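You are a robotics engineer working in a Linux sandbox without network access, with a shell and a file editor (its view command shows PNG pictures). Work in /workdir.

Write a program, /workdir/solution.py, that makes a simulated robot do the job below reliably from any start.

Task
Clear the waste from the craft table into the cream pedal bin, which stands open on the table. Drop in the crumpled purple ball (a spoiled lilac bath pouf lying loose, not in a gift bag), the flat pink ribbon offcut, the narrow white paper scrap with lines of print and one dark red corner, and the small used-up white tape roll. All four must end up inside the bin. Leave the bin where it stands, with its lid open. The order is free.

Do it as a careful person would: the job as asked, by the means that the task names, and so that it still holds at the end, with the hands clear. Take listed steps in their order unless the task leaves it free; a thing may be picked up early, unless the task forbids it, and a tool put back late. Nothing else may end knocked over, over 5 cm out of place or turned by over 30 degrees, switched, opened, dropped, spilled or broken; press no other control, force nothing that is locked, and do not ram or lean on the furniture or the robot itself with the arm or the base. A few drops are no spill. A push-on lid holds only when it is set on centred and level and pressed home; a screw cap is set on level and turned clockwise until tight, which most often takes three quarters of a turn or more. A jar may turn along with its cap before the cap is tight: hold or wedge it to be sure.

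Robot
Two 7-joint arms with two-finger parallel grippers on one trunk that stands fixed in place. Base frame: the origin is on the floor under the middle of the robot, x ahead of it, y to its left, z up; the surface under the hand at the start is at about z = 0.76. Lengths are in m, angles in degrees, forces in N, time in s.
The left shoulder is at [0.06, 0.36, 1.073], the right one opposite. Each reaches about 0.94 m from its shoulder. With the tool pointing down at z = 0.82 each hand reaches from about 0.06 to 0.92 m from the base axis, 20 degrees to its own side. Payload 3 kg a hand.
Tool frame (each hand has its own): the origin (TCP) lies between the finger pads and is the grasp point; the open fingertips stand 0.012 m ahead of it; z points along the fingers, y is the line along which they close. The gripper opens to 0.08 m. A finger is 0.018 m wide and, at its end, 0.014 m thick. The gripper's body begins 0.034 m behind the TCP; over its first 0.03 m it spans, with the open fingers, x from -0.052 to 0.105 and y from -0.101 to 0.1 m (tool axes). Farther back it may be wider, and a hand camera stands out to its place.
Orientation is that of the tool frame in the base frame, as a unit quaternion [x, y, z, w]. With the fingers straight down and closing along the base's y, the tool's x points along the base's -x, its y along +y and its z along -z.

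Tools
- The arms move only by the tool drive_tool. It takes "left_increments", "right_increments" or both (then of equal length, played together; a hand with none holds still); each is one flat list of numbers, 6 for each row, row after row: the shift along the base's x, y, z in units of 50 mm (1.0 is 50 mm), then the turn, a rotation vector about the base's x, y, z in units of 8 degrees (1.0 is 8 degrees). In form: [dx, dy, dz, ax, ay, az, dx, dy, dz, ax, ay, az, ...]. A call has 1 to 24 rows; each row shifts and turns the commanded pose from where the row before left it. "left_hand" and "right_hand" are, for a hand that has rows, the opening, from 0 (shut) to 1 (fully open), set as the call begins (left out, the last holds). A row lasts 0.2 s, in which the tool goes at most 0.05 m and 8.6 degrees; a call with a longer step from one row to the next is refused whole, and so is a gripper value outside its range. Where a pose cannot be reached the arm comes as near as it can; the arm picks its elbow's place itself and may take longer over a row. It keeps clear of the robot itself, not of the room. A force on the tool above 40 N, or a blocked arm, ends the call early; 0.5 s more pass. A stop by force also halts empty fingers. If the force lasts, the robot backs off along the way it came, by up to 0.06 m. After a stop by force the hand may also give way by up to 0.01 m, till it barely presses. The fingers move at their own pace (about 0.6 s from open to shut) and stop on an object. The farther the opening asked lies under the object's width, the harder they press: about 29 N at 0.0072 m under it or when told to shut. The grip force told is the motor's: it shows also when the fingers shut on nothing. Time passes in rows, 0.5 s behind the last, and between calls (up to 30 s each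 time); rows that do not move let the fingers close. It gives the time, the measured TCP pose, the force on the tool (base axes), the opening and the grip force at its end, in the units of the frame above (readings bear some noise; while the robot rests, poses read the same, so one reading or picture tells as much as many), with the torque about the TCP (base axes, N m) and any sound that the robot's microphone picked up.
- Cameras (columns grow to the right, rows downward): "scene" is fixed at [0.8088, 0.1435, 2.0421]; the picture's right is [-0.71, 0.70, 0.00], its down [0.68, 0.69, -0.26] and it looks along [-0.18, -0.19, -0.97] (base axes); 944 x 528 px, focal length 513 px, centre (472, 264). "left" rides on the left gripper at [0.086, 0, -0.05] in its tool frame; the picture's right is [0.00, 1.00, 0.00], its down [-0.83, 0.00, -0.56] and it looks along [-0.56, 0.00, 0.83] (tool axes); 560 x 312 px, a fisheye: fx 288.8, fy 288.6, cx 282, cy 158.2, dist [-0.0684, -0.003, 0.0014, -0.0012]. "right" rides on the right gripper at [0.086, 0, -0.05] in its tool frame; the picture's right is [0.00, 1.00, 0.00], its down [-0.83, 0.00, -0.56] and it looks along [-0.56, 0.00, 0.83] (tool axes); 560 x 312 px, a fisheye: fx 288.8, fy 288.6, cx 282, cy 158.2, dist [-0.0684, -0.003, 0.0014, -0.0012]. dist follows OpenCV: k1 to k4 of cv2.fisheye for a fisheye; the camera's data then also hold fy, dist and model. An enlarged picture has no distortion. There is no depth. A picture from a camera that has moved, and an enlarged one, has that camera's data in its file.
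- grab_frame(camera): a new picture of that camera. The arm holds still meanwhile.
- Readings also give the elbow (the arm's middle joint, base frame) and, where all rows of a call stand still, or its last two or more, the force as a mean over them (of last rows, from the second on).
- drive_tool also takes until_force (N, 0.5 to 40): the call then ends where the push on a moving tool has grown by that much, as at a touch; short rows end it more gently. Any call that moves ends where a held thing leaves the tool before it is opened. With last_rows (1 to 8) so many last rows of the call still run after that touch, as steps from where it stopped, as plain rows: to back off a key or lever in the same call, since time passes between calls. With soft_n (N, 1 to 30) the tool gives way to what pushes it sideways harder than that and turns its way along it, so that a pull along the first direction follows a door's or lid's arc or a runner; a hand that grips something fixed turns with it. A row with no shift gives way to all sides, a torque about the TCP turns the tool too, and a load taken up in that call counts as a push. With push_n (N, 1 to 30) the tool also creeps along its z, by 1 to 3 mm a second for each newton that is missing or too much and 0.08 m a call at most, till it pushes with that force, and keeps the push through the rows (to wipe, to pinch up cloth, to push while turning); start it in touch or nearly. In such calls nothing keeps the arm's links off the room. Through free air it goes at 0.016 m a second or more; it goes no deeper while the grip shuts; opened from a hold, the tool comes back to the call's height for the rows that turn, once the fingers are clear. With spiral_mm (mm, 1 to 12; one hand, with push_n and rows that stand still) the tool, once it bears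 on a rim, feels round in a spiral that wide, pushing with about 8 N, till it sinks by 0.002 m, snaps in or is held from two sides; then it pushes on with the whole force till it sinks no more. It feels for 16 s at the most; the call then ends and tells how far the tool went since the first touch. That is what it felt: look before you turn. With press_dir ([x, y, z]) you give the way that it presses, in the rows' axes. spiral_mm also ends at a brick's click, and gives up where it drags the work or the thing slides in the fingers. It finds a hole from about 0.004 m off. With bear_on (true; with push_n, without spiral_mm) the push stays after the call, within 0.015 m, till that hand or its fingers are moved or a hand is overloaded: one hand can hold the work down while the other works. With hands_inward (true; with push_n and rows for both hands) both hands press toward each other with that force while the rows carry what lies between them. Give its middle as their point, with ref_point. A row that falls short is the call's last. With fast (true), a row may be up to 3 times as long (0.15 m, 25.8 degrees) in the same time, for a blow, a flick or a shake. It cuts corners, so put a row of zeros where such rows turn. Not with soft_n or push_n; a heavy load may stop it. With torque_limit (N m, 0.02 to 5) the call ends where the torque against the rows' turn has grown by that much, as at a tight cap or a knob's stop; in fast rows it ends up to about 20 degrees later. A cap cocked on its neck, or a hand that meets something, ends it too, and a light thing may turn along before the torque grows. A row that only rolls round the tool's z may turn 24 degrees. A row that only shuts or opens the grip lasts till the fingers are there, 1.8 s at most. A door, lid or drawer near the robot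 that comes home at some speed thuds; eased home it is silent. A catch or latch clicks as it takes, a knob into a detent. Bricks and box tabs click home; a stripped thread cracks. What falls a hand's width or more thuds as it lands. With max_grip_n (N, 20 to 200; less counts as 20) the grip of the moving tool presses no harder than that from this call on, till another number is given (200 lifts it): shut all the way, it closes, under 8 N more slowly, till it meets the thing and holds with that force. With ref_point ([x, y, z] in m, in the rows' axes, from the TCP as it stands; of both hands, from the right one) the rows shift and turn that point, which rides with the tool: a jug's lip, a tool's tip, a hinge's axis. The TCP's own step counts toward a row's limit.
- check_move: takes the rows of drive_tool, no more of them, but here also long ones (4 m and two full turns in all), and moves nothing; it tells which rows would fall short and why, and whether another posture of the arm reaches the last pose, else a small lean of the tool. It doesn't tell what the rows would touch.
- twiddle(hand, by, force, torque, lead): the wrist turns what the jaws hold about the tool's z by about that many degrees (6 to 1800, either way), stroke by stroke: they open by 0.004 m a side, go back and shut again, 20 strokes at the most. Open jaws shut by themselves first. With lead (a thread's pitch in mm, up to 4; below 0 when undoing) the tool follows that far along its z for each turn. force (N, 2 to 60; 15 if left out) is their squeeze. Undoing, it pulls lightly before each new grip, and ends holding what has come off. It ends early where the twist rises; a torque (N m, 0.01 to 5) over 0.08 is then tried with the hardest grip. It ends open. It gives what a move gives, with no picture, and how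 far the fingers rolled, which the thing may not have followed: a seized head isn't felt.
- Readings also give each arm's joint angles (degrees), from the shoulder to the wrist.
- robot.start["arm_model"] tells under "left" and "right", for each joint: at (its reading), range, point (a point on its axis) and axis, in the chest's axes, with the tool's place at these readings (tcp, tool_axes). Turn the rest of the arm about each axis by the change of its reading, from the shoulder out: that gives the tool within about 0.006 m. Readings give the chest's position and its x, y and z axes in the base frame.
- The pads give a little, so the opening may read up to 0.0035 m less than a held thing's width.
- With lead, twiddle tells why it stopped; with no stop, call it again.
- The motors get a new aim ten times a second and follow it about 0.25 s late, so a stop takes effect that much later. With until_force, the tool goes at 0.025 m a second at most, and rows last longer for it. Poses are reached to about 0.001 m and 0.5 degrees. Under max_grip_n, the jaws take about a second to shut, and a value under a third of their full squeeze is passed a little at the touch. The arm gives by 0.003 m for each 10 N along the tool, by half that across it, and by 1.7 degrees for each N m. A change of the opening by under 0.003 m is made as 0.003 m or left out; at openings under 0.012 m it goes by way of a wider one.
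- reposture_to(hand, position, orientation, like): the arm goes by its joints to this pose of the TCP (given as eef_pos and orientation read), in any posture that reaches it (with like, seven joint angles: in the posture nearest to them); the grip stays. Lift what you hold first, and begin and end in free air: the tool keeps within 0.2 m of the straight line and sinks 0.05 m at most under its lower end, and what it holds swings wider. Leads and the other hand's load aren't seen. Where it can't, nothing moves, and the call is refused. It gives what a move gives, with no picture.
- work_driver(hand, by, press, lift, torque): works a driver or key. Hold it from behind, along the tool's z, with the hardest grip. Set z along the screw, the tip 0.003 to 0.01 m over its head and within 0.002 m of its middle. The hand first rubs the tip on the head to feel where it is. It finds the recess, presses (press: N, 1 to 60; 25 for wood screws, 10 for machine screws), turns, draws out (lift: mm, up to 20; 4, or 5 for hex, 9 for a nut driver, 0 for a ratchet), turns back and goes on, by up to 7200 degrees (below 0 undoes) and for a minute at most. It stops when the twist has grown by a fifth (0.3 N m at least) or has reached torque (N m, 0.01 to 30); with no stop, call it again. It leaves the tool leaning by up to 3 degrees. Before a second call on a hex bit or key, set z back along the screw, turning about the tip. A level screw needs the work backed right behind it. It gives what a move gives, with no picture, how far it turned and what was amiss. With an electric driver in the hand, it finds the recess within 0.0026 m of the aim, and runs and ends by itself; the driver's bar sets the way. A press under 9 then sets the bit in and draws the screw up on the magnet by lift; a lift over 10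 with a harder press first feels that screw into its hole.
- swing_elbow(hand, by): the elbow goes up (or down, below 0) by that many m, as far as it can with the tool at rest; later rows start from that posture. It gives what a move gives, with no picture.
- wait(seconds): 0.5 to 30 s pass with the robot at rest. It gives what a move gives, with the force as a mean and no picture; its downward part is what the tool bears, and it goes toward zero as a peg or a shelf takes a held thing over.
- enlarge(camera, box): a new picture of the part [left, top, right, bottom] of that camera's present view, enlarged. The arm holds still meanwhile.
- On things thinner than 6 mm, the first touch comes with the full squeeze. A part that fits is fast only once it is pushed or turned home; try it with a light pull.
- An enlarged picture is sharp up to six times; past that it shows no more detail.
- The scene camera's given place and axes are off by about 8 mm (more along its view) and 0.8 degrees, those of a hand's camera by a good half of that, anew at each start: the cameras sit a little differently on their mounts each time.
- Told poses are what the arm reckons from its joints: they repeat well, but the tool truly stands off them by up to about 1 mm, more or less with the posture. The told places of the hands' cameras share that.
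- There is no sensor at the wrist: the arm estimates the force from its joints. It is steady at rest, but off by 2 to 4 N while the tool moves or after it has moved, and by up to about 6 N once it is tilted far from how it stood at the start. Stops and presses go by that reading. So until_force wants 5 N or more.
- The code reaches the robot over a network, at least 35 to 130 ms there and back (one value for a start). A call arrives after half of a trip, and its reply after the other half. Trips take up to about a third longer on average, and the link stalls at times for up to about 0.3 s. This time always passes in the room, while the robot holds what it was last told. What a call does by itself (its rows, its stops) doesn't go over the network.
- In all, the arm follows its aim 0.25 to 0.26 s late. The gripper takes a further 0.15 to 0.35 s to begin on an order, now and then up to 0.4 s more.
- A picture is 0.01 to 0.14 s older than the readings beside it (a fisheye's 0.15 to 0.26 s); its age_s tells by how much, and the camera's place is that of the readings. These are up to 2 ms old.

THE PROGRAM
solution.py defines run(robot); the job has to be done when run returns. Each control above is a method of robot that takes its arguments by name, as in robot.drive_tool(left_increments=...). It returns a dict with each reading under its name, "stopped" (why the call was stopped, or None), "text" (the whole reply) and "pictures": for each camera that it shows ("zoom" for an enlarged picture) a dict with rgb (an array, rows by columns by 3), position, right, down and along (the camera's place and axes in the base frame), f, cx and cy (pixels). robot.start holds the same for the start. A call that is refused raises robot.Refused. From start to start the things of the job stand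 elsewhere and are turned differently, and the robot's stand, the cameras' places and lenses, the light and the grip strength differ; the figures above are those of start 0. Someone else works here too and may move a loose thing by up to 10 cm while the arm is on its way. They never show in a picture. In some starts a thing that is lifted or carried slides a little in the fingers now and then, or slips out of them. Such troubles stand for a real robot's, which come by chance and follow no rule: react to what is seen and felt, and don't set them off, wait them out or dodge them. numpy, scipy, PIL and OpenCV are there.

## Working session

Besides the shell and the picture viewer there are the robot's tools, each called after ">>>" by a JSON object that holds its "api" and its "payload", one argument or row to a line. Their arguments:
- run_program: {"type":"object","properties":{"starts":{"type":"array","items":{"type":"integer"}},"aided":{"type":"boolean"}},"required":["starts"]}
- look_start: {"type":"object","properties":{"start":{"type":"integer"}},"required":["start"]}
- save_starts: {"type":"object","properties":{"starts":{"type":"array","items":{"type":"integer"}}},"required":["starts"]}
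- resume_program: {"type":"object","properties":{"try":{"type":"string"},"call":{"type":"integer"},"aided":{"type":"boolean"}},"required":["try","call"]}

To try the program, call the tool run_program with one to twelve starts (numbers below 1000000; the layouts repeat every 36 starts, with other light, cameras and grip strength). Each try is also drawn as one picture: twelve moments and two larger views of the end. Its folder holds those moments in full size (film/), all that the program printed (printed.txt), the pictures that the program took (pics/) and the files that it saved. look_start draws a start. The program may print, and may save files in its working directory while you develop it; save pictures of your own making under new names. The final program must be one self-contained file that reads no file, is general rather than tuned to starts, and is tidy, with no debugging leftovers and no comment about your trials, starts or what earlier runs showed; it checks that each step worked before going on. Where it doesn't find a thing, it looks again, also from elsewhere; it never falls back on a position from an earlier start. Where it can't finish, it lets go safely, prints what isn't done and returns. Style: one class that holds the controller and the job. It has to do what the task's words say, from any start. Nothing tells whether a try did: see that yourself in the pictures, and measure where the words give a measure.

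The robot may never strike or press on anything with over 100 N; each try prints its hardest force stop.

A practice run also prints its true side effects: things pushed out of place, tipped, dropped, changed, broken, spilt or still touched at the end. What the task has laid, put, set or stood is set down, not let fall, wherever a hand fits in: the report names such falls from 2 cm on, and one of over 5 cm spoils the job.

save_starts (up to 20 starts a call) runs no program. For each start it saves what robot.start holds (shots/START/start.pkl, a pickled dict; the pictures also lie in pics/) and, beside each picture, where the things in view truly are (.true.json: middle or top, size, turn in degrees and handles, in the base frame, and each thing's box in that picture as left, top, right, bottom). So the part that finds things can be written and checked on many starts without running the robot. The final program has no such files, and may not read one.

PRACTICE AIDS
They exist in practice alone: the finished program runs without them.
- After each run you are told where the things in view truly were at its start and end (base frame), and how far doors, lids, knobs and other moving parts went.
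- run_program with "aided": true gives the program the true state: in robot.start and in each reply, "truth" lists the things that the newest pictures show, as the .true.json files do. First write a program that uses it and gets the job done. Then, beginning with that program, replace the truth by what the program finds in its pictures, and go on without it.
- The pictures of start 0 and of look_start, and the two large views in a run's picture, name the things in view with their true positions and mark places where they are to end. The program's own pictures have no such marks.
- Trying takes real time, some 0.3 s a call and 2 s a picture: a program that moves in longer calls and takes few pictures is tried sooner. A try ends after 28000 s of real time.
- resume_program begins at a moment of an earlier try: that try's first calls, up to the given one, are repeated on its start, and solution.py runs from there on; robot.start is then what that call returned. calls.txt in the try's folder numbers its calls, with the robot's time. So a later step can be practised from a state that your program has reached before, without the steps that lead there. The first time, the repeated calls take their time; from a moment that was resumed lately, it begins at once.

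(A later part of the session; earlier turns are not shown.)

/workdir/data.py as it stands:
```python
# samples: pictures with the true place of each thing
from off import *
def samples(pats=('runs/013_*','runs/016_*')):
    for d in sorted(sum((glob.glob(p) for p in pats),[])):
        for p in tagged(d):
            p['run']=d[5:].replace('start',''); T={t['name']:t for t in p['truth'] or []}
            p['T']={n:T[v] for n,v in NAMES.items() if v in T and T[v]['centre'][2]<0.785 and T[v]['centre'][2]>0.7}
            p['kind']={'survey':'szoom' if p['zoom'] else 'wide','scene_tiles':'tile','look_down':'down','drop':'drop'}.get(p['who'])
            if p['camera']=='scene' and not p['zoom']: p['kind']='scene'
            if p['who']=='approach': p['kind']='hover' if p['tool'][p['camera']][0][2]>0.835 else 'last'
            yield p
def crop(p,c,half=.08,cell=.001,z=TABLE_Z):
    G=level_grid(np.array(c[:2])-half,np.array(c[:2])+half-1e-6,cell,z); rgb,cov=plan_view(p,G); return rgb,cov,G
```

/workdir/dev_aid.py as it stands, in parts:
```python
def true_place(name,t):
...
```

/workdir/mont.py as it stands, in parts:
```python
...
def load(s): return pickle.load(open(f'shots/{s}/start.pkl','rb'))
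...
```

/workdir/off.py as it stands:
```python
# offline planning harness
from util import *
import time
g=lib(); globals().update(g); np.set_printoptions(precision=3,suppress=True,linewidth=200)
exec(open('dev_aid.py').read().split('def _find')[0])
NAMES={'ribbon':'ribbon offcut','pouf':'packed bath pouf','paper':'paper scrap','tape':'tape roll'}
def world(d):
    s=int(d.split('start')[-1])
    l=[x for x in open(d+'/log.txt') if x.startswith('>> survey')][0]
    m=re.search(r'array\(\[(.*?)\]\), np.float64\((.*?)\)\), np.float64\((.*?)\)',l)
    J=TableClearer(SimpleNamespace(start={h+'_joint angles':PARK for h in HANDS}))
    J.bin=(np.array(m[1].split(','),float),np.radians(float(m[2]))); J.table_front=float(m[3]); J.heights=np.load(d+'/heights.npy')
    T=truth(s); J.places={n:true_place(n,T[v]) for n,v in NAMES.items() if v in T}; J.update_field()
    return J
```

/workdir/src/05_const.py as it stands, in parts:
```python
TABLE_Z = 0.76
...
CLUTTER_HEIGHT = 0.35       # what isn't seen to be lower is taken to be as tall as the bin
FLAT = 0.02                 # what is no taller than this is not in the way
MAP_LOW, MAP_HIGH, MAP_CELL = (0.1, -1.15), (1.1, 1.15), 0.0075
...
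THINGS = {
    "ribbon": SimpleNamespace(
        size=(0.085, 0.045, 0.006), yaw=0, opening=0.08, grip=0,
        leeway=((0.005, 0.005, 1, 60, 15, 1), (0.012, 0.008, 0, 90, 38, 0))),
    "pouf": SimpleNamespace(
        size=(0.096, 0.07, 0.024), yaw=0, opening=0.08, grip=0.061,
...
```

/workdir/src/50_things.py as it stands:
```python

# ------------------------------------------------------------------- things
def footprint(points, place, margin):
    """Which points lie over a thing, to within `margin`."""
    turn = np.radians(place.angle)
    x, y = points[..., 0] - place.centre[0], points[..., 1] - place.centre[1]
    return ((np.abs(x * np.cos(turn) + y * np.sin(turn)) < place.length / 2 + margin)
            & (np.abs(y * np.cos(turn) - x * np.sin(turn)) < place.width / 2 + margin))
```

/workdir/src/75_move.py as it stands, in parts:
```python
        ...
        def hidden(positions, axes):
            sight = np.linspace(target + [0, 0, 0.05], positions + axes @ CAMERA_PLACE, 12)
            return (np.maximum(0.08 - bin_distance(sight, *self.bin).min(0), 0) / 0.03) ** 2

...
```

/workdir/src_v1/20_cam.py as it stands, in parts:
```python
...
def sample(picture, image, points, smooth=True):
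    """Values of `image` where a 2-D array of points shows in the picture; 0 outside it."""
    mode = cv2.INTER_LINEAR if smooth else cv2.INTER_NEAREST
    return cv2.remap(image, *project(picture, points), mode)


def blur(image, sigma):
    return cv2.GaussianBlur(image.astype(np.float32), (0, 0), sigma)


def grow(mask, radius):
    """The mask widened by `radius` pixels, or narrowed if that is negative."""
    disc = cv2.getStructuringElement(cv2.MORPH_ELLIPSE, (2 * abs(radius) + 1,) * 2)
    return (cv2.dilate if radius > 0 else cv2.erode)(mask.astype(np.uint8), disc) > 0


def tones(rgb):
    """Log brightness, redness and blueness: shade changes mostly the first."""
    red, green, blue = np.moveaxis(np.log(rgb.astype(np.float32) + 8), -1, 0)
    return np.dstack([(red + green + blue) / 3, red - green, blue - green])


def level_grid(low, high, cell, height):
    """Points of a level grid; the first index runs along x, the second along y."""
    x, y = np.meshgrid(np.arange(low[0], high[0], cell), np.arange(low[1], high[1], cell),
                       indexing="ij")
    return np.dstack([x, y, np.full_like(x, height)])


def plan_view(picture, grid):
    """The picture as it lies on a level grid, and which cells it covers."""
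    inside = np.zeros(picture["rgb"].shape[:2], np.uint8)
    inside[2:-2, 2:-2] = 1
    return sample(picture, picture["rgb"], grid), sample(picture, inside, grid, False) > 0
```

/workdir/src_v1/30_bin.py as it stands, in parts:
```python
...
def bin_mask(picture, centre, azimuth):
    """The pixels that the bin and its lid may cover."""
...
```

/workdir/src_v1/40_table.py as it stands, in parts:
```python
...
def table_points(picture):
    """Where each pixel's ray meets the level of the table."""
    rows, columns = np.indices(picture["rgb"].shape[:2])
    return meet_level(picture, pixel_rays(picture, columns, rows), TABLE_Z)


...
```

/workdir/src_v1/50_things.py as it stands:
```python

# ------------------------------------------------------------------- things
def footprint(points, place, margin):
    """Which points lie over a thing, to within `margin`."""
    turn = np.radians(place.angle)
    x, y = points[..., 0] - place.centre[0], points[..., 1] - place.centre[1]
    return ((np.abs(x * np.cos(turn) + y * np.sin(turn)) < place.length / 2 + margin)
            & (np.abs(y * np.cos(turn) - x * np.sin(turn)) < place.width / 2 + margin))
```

View /workdir/v/a.png

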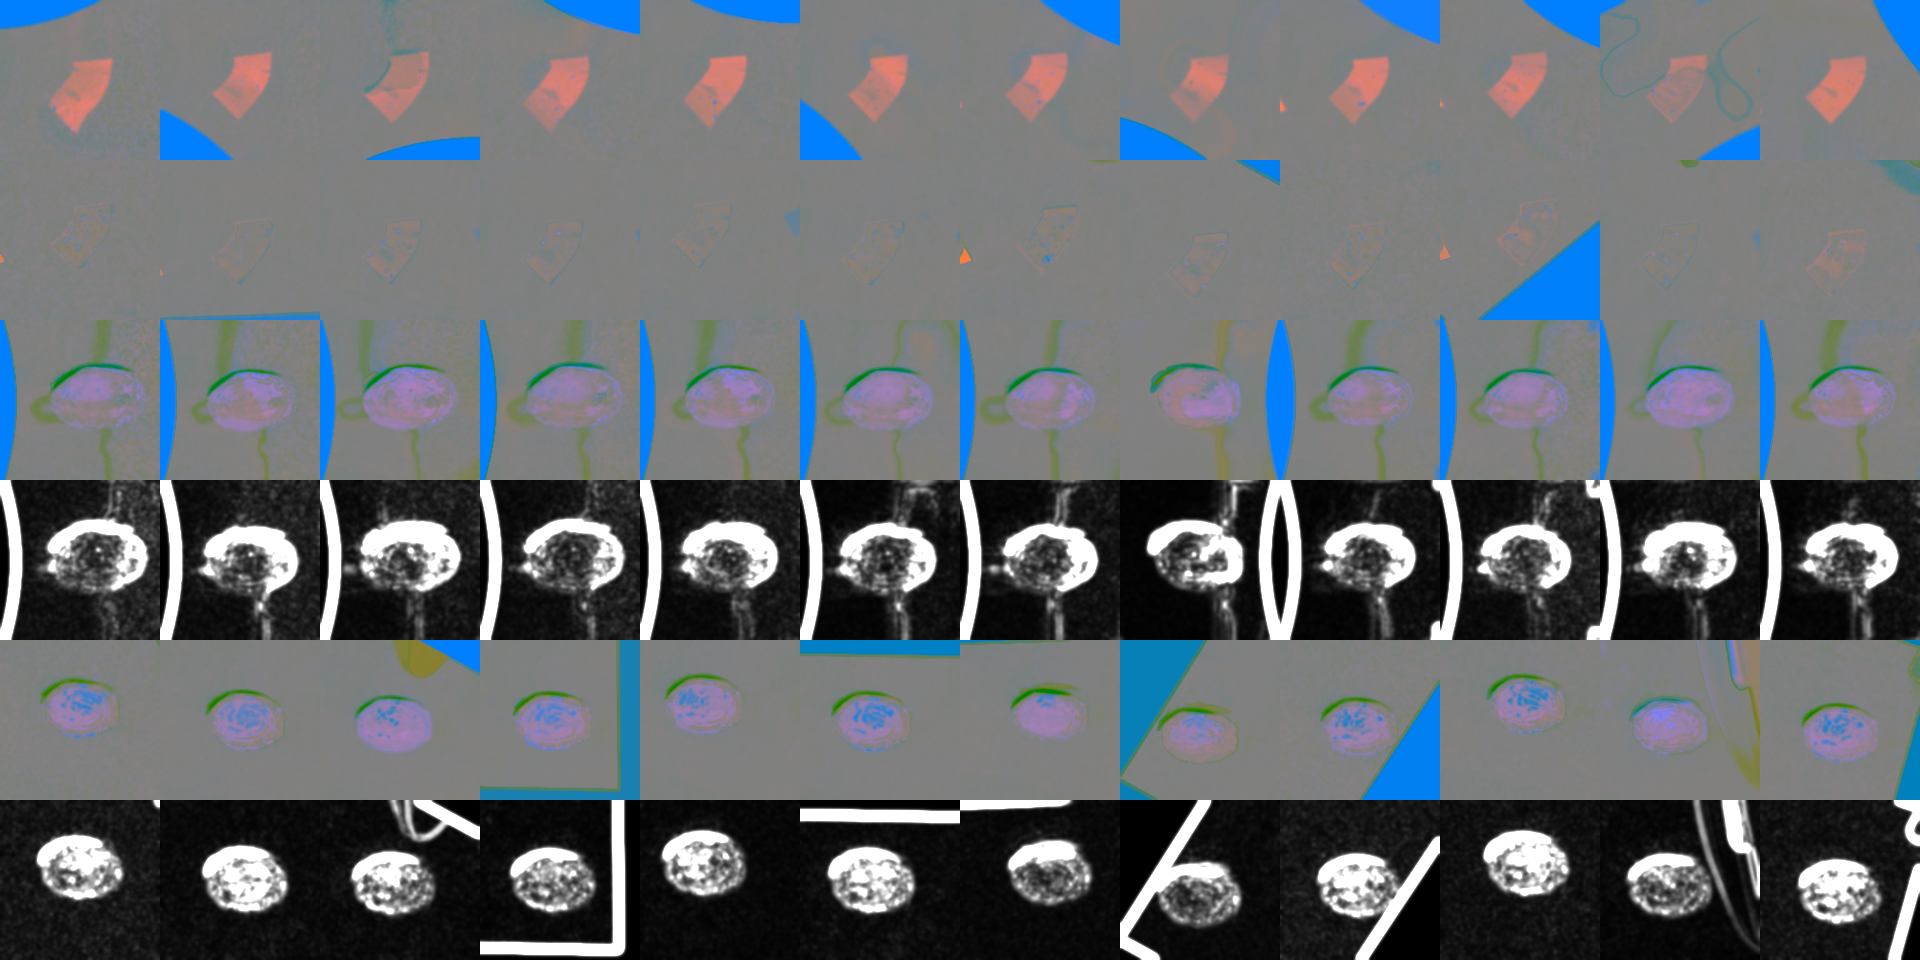

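```bash
cd /workdir; cat > t13.py <<'E'
from data import *
S=[p for p in samples()]
cols=[]
for name in ('ribbon','pouf'):
  for kind in ('hover','last','tile'):
    R=[p for p in S if p['kind']==kind and name in p['T'] and (kind=='tile' or p['name']==name)]
    seen=set(); row=[]
    for p in R:
        rgb,cov,G=crop(p,p['T'][name]['centre'],.075,.00125)
        if p['run'] in seen or cov[30:90,30:90].mean()<.9 or p['run'] in('016_1','016_10','016_17','016_31'): continue
        seen.add(p['run']); t=tones(blur(rgb,1.0)); m=t[...,1]+t[...,2]; m-=np.median(m[cov])
        row.append(cv2.applyColorMap(np.clip(64+m*700,0,255).astype(np.uint8),cv2.COLORMAP_TURBO))
    row+=[row[0]*0]*(16-len(row)); cols.append(np.hstack(row))
cv2.imwrite('v/a.png',np.vstack(cols))
E
python3 t13.py
```

```text
(no output)
```

View /workdir/v/a.png

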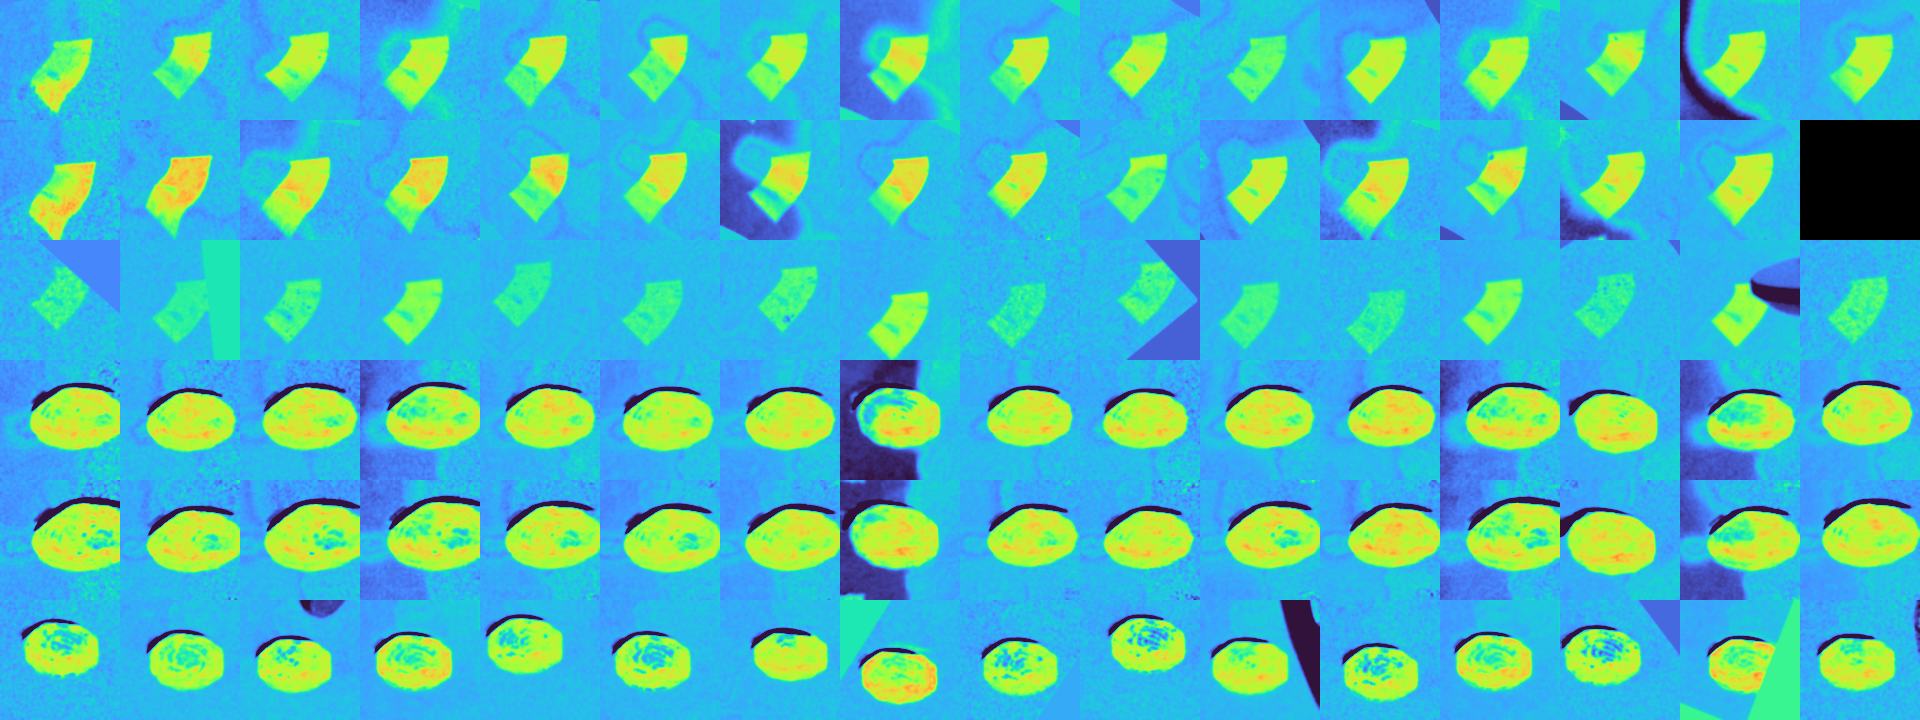

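```bash
cd /workdir; cat >> src/50_things.py <<'E'



def within(value, none_below, full_from, full_to, none_above):
    """1 for a value in the expected range, falling to 0 on either side of it."""
    return float(np.interp(value, (none_below, full_from, full_to, none_above), (0, 1, 1, 0)))


def table_plan(picture, hidden, low, high, height):
    """The picture laid on a grid `height` over the table: its tones, and those less the table's."""
    grid = level_grid(low, high, CELL, TABLE_Z + height)
    rgb, seen = plan_view(picture, grid)
    seen &= sample(picture, hidden.astype(np.uint8), grid, False) == 0
    if seen.mean() < 0.02:
        return None
    image = tones(blur(rgb, 0.7))
    usual = np.median(image[seen], axis=0)
    image[~seen] = usual
    steps = np.float32([60, 400, 400])
    coarse = cv2.resize((image - usual) * steps + 128, None, fx=0.25, fy=0.25,
                        interpolation=cv2.INTER_AREA)
    coarse = cv2.medianBlur(np.clip(coarse + 0.5, 0, 255).astype(np.uint8), 35)
    table = (cv2.resize(blur(coarse, 0.7), seen.shape[::-1]) - 128) / steps + usual
    light = image[..., 0]
    rough = blur(np.abs(light - blur(light, 2.0)), 1.5)
    return SimpleNamespace(grid=grid, seen=seen, light=light, tint=image - table, rough=rough)


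def blobs(plan, mask, smallest, largest):
    """The mask's patches of an area (m2) in the given range, each with its place and surroundings."""
    outlines = cv2.findContours(mask.astype(np.uint8), cv2.RETR_EXTERNAL, cv2.CHAIN_APPROX_NONE)[0]
    for outline in outlines:
        area = cv2.contourArea(outline) * CELL ** 2
        if not smallest < area < largest:
            continue
        left, top, width, height = cv2.boundingRect(outline)
        left, top = max(left - 24, 0), max(top - 24, 0)
        box = np.s_[top:top + height + 48, left:left + width + 48]
        inside = cv2.drawContours(np.zeros(mask[box].shape, np.uint8), [outline - (left, top)],
                                  0, 1, -1) > 0
        yield SimpleNamespace(
            box=box, inside=inside, area=area, around=grow(inside, 14) & ~grow(inside, 6),
            tint=np.median(plan.tint[box][inside], axis=0),
            solid=area / (cv2.contourArea(cv2.convexHull(outline)) * CELL ** 2),
            whole=plan.seen[box][grow(inside, 3) & ~inside].mean())


def place_of(points):
    """The middle, main direction and extent of a patch of points on the table."""
    axes = np.linalg.eigh(np.cov(points.T))[1][:, ::-1]
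    low, high = np.percentile(points @ axes, (0.1, 99.9), axis=0)
    return SimpleNamespace(centre=axes @ (low + high) / 2, length=(high - low)[0], width=(high - low)[1],
                           angle=np.degrees(np.arctan2(axes[1, 0], axes[0, 0])))


def rosy_blobs(plan, smallest, largest):
    """Patches that are redder and bluer than the table, with how clearly they stand out from it."""
    rosy = blur(plan.tint[..., 1] + plan.tint[..., 2], 1.0)
    for level in (0.035, 0.05, 0.07, 0.1):
        for blob in blobs(plan, grow(grow(grow(rosy > level, -1), 3), -2), smallest, largest):
            here, inside = rosy[blob.box], blob.inside
            inner, outer = here[inside & ~grow(inside, -4)], here[grow(inside, 4) & ~inside]
            blob.contrast = np.percentile(inner, 40) - np.percentile(outer, 70)
            blob.alone = np.mean((plan.rough[blob.box] < 0.012)[blob.around])
            blob.leaf = (here < -0.08) & grow(inside, 7) & ~grow(inside, -3)
            yield blob


def find_ribbon(plan):
    """Small smooth pink patches that lie by themselves."""
    for blob in rosy_blobs(plan, 0.0006, 0.005):
        place = place_of(plan.grid[blob.box][blob.inside][:, :2])
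        place.f = dict(area=blob.area*1e3,L=place.length,W=place.width,solid=blob.solid,whole=blob.whole,light=blob.tint[0],red=blob.tint[1],blue=blob.tint[2],con=blob.contrast,alone=blob.alone,leaf=blob.leaf.sum(),rough=np.median(plan.rough[blob.box][blob.inside]))
        place.score = blob.contrast
        yield place


def find_pouf(plan):
    """Lilac ovals that lie by themselves, each with the green leaf at its side."""
    for blob in rosy_blobs(plan, 0.002, 0.009):
        place = place_of(plan.grid[blob.box][blob.inside | blob.leaf][:, :2])
        place.f = dict(area=blob.area*1e3,L=place.length,W=place.width,solid=blob.solid,whole=blob.whole,light=blob.tint[0],red=blob.tint[1],blue=blob.tint[2],con=blob.contrast,alone=blob.alone,leaf=blob.leaf.sum(),rough=np.median(plan.rough[blob.box][blob.inside]))
        place.score = blob.contrast
        yield place


def read_plan(plan, image, points):
    """Values of an image of the plan at a 2-D array of points on the table."""
    cells = ((points - plan.grid[0, 0, :2]) / CELL).astype(np.float32)
    return cv2.remap(image, cells[..., 1], cells[..., 0], cv2.INTER_LINEAR,
                     borderMode=cv2.BORDER_REPLICATE)


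def find_paper(plan):
    """Bright strips with print on them that run from a dark red corner."""
    half = np.array(THINGS["paper"].size[:2]) / 2
    side = np.linspace(-0.9, 0.9, 19)
    edge = np.r_[np.c_[side, -np.ones(19)], np.c_[side[:13], np.ones(13)],
                 np.c_[-np.ones(7), side[::3]], np.c_[np.ones(3), side[:9:3]]]
    outward = 0.0025 * np.trunc(edge)
    text = np.stack(np.meshgrid(side[2:-2], side[3:-6]), -1).reshape(-1, 2)
    angles = np.arange(0, 360, 1.5)
    turns = Rotation.from_euler("z", -angles, degrees=True).as_matrix()[:, :2, :2]
    mask = (plan.tint[..., 0] < -0.3) & (plan.tint[..., 1] > 0.12)
    for blob in blobs(plan, grow(grow(mask, -1), 1), 0.00007, 0.0004):
        corner = place_of(plan.grid[blob.box][blob.inside][:, :2])
        mark = plan.grid[blob.box][blob.inside][:, :2].mean(0)

        def read(image, points):
            return read_plan(plan, image, mark + (points - PAPER_MARK) @ turns)

        step = read(plan.light, edge * half - outward) - read(plan.light, edge * half + outward)
        printed = np.median(read(plan.rough, text * half), axis=1)
        blank = np.median(read(plan.rough, edge * half + 4 * outward), axis=1)
        fit = ndimage.gaussian_filter1d(np.clip(step / 0.03, -1, 1).mean(1) + 0.3 * (printed - blank) / (printed + blank), 1, mode="wrap")
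        k = fit.argmax()
        place = SimpleNamespace(centre=mark - PAPER_MARK @ turns[k], angle=angles[k], length=2 * half[0], width=2 * half[1])
        place.f = dict(area=blob.area*1e3,L=corner.length,W=corner.width,solid=blob.solid,light=blob.tint[0],red=blob.tint[1],blue=blob.tint[2],fit=fit[k],step=np.median(step[k]),printed=printed[k],blank=blank[k],inl=np.median(read(plan.tint[...,0],text*half)[k]))
        place.score = fit[k]
        yield place


def find_tape(plan):
    """Thin bright rings round a dark hole."""
    radius = np.hypot(*np.mgrid[-20:21, -20:21]) * CELL
    ring, hole = (np.exp(-((radius - r) / 0.0015) ** 2) for r in (0.0195, 0.015))
    response = cv2.filter2D(plan.light, -1, ring / ring.sum() - hole / hole.sum())
    peaks = (response > 0.12) & (response == ndimage.maximum_filter(response, 25)) & plan.seen
    turn = np.radians(np.arange(0, 360, 10))
    circle = np.c_[np.cos(turn), np.sin(turn)]
    for centre in plan.grid[peaks][:, :2]:
        hole, ring, beside, far = read_plan(plan, plan.light, centre + np.multiply.outer(
            (0.015, 0.0195, 0.0245, 0.04), circle))
        rough = read_plan(plan, plan.rough, centre + 0.04 * circle[None])
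        tint = [np.median(read_plan(plan, plan.tint[..., k], centre + 0.0195 * circle[None])) for k in range(3)]
        place = SimpleNamespace(centre=centre, angle=0, length=0.043, width=0.043)
        place.f = dict(inner=np.clip((ring - hole) / 0.2, 0, 1).mean(), outer=np.clip((ring - beside) / 0.1, -1, 1).mean(), depth=np.median(ring-hole), far=np.median(far-ring), alone=np.mean(rough<0.012), light=tint[0], red=tint[1], blue=tint[2])
        place.score = place.f['inner']
        yield place


FINDERS = {"ribbon": (find_ribbon, 0.003), "pouf": (find_pouf, 0.014), "paper": (find_paper, 0.0005), "tape": (find_tape, 0.019)}
E
sed -i 's/^FLAT = 0.02 /CELL = 0.00125              # of the plan views in which things are sought\nPAPER_MARK = np.array([0.047, 0.0143])      # the red corner, from the middle of the scrap\nFLAT = 0.02 /' src/05_const.py
cat > t14.py <<'E'
from data import *
import sys,pickle
from multiprocessing import Pool
def one(d):
    J=world(d); out=[]
    for p in samples((d,)):
        if p['kind'] not in('tile','szoom','down','hover','last'): continue
        hid=bin_mask(p,*J.bin); near=p['kind'] in('down','hover','last')
        for name,(f,h) in FINDERS.items():
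            if near and p['name']!=name: continue
            t=p['T'].get(name)
            if near:
                if not t: continue
                low,high=np.array(t['centre'][:2])-.2,np.array(t['centre'][:2])+.2
            else:
                pts=table_points(p)[::8,::8,:2].reshape(-1,2); low=np.maximum(pts.min(0),(J.table_front,-1.1)); high=np.minimum(pts.max(0),(1.05,1.1))
                if (high-low).min()<.1: continue
            plan=table_plan(p,hid,low,high,h)
            C=list(f(plan)) if plan else []
            vis=0
            if t:
                G=level_grid(np.array(t['centre'][:2])-.05,np.array(t['centre'][:2])+.05,.005,TABLE_Z); vis=(plan_view(p,G)[1]&(sample(p,hid.astype(np.uint8),G,False)==0)).mean()
            out.append(dict(run=p['run'],file=p['file'],kind=p['kind'],name=name,true=t and true_place(name,t),vis=vis,C=C,cam=p['position']))
    return out
if __name__=='__main__':
    t=time.time()
    with Pool(2) as P: R=sum(P.map(one,sorted(glob.glob('runs/013_*')+glob.glob('runs/016_*'))),[])
    pickle.dump(R,open('v/cands.pkl','wb')); print(len(R),time.time()-t)
E
OMP_NUM_THREADS=1 timeout 570 python3 t14.py; cat > t15.py <<'E'
import pickle,numpy as np,sys
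np.set_printoptions(precision=3,suppress=True,linewidth=200)
R=pickle.load(open('v/cands.pkl','rb'))
for name in ('ribbon','pouf','paper','tape'):
    print('=====',name)
    for kinds in (('tile',),('szoom',),('down',),('hover','last')):
        T=[];miss=[];n=0
        for r in R:
            if r['name']!=name or r['kind'] not in kinds or not r['true'] or r['vis']<(.99 if kinds[0] in('tile','szoom') else .3): continue
            n+=1; c=[c for c in r['C'] if np.linalg.norm(c.centre-r['true'].centre)<.035]
            if c: T.append(max(c,key=lambda c:c.score).f)
            else: miss.append(r['run']+':'+r['file'].split('/')[-1][:3])
        print(kinds,n,'miss',len(miss),miss[:6] if kinds[0]!='szoom' else '')
        print('   ',' '.join('%s %s'%(k,np.percentile([t[k] for t in T],[0,5,95,100])) for k in T[0]))
E
python3 t15.py
```

```text
3038 236.42724442481995
===== ribbon
('tile',) 27 miss 0 []
    area [2.884 2.941 3.425 3.61 ] L [0.083 0.084 0.089 0.092] W [0.046 0.046 0.051 0.051] solid [0.872 0.878 0.933 0.934] whole [1. 1. 1. 1.] light [-0.138 -0.137 -0.122 -0.121] red [0.075 0.076 0.089 0.101] blue [-0.034 -0.034 -0.017 -0.016] con [0.018 0.02  0.051 0.052] alone [0.996 0.998 1.    1.   ] leaf [0. 0. 0. 0.] rough [0.009 0.009 0.013 0.013]
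('szoom',) 65 miss 0 
    area [1.961 2.39  3.41  3.726] L [0.076 0.08  0.089 0.091] W [0.036 0.043 0.05  0.054] solid [0.654 0.774 0.948 0.954] whole [1. 1. 1. 1.] light [-0.152 -0.147 -0.107 -0.103] red [0.074 0.075 0.105 0.122] blue [-0.036 -0.035 -0.016 -0.015] con [0.012 0.014 0.031 0.037] alone [0.787 0.978 1.    1.   ] leaf [0. 0. 0. 0.] rough [0.003 0.004 0.008 0.009]
('down',) 25 miss 0 []
    area [2.662 2.895 3.303 3.414] L [0.083 0.084 0.088 0.089] W [0.045 0.046 0.05  0.051] solid [0.833 0.872 0.93  0.934] whole [1. 1. 1. 1.] light [-0.135 -0.134 -0.062 -0.045] red [0.073 0.075 0.089 0.095] blue [-0.034 -0.033 -0.014 -0.012] con [0.015 0.018 0.038 0.046] alone [0.991 0.998 1.    1.   ] leaf [0. 0. 0. 0.] rough [0.007 0.007 0.011 0.012]
('hover', 'last') 49 miss 0 []
    area [1.641 2.041 4.281 4.429] L [0.058 0.066 0.102 0.104] W [0.042 0.046 0.055 0.079] solid [0.797 0.88  0.938 0.944] whole [1. 1. 1. 1.] light [-0.417 -0.363 -0.016  0.046] red [0.07  0.085 0.173 0.184] blue [-0.066 -0.063 -0.014 -0.007] con [0.035 0.039 0.066 0.079] alone [0.85  0.877 1.    1.   ] leaf [0. 0. 0. 0.] rough [0.004 0.004 0.009 0.013]
===== pouf
('tile',) 25 miss 0 []
    area [4.034 4.562 5.294 5.346] L [0.093 0.094 0.097 0.1  ] W [0.063 0.068 0.075 0.075] solid [0.947 0.96  0.983 0.985] whole [1. 1. 1. 1.] light [-0.081 -0.074 -0.028 -0.027] red [0.027 0.027 0.046 0.058] blue [0.056 0.06  0.066 0.067] con [0.052 0.056 0.08  0.089] alone [0.741 0.795 0.95  0.969] leaf [ 12.   49.6 330.  348. ] rough [0.02  0.022 0.05  0.052]
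('szoom',) 67 miss 0 
    area [3.573 3.986 4.917 5.059] L [0.09  0.091 0.102 0.104] W [0.058 0.059 0.068 0.069] solid [0.894 0.939 0.979 0.984] whole [1. 1. 1. 1.] light [-0.066 -0.059 -0.002  0.011] red [0.022 0.024 0.044 0.067] blue [0.055 0.058 0.075 0.078] con [0.026 0.033 0.051 0.051] alone [0.447 0.539 0.857 0.882] leaf [  0.    6.6 198.1 208. ] rough [0.005 0.006 0.016 0.028]
('down',) 24 miss 0 []
    area [4.641 4.654 5.067 5.12 ] L [0.09  0.091 0.095 0.095] W [0.068 0.068 0.072 0.073] solid [0.958 0.962 0.983 0.984] whole [1. 1. 1. 1.] light [-0.13  -0.115 -0.003  0.022] red [0.025 0.028 0.053 0.057] blue [0.051 0.058 0.069 0.07 ] con [0.06  0.062 0.072 0.073] alone [0.685 0.758 0.891 0.892] leaf [ 62.    85.15 217.85 228.  ] rough [0.013 0.014 0.029 0.037]
('hover', 'last') 38 miss 8 ['013_0:078', '013_10:069', '013_17:081', '013_33:083', '016_10:122', '016_27:124']
    area [2.054 2.083 5.078 5.312] L [0.088 0.089 0.104 0.106] W [0.041 0.042 0.072 0.08 ] solid [0.876 0.946 0.983 0.986] whole [0.586 0.591 1.    1.   ] light [-0.296 -0.246  0.28   0.319] red [0.017 0.019 0.081 0.168] blue [-0.004  0.018  0.083  0.083] con [0.046 0.066 0.091 0.092] alone [0.567 0.59  0.75  0.794] leaf [157.   177.9  420.65 435.  ] rough [0.016 0.017 0.059 0.083]
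===== paper
('tile',) 49 miss 1 ['013_24:039']
    area [0.129 0.133 0.154 0.158] L [0.018 0.018 0.02  0.021] W [0.012 0.012 0.014 0.015] solid [0.873 0.882 0.91  0.917] light [-0.788 -0.742 -0.647 -0.62 ] red [0.171 0.173 0.258 0.293] blue [-0.114 -0.097 -0.054 -0.053] fit [0.476 0.672 1.193 1.195] step [0.043 0.05  0.072 0.088] printed [0.023 0.023 0.033 0.042] blank [0.002 0.002 0.02  0.04 ] inl [0.045 0.048 0.075 0.099]
('szoom',) 77 miss 20 
    area [0.072 0.074 0.115 0.128] L [0.012 0.013 0.017 0.02 ] W [0.009 0.009 0.012 0.012] solid [0.85  0.885 0.946 0.959] light [-0.807 -0.793 -0.605 -0.494] red [0.17  0.177 0.22  0.231] blue [-0.162 -0.156 -0.107 -0.097] fit [0.644 0.757 1.198 1.2  ] step [0.03  0.037 0.093 0.103] printed [0.006 0.008 0.022 0.024] blank [0.001 0.002 0.007 0.022] inl [0.029 0.039 0.099 0.111]
('down',) 29 miss 0 []
    area [0.096 0.111 0.14  0.141] L [0.015 0.016 0.019 0.019] W [0.011 0.012 0.013 0.013] solid [0.882 0.884 0.914 0.914] light [-0.749 -0.743 -0.624 -0.612] red [0.203 0.203 0.238 0.257] blue [-0.099 -0.097 -0.072 -0.071] fit [1.051 1.056 1.202 1.208] step [0.037 0.042 0.084 0.087] printed [0.012 0.017 0.029 0.03 ] blank [0.002 0.002 0.005 0.007] inl [0.047 0.053 0.173 0.182]
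('hover', 'last') 38 miss 1 ['013_3:098']
    area [0.085 0.092 0.179 0.199] L [0.015 0.015 0.022 0.023] W [0.011 0.011 0.016 0.016] solid [0.867 0.873 0.914 0.919] light [-0.818 -0.8   -0.421 -0.38 ] red [0.257 0.263 0.321 0.415] blue [-0.188 -0.161 -0.116 -0.113] fit [0.698 0.749 1.184 1.196] step [0.02  0.031 0.106 0.129] printed [0.006 0.01  0.028 0.031] blank [0.001 0.002 0.014 0.019] inl [0.016 0.036 0.407 0.418]
===== tape
('tile',) 27 miss 0 []
    inner [1. 1. 1. 1.] outer [0.644 0.921 1.    1.   ] depth [0.637 0.717 1.163 1.245] far [-0.133 -0.127 -0.028 -0.008] alone [0.833 0.897 1.    1.   ] light [-0.021 -0.005  0.122  0.175] red [-0.067 -0.056 -0.019 -0.018] blue [-0.014 -0.013  0.014  0.017]
('szoom',) 52 miss 0 
    inner [0.959 1.    1.    1.   ] outer [-0.189 -0.052  1.     1.   ] depth [0.281 0.354 0.863 0.985] far [-0.124 -0.09   0.076  0.102] alone [0.75  0.849 1.    1.   ] light [-0.163 -0.125  0.121  0.235] red [-0.054 -0.048 -0.011 -0.006] blue [-0.007 -0.003  0.033  0.04 ]
('down',) 19 miss 0 []
    inner [1. 1. 1. 1.] outer [0.903 0.938 1.    1.   ] depth [0.819 0.835 1.052 1.056] far [-0.107 -0.102 -0.01   0.026] alone [0.861 0.886 1.    1.   ] light [-0.038 -0.011  0.141  0.153] red [-0.041 -0.038 -0.021 -0.02 ] blue [-0.007 -0.004  0.024  0.024]
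('hover', 'last') 52 miss 0 []
    inner [0.685 0.757 1.    1.   ] outer [-0.734 -0.633  1.     1.   ] depth [0.275 0.414 0.993 1.122] far [-0.194 -0.166  0.214  0.424] alone [0.611 0.682 0.985 1.   ] light [-0.528 -0.326  0.206  0.21 ] red [-0.127 -0.061  0.016  0.026] blue [-0.051 -0.043  0.016  0.043]lib:578: RuntimeWarning: invalid value encountered in divide
lib:578: RuntimeWarning: invalid value encountered in divide
```

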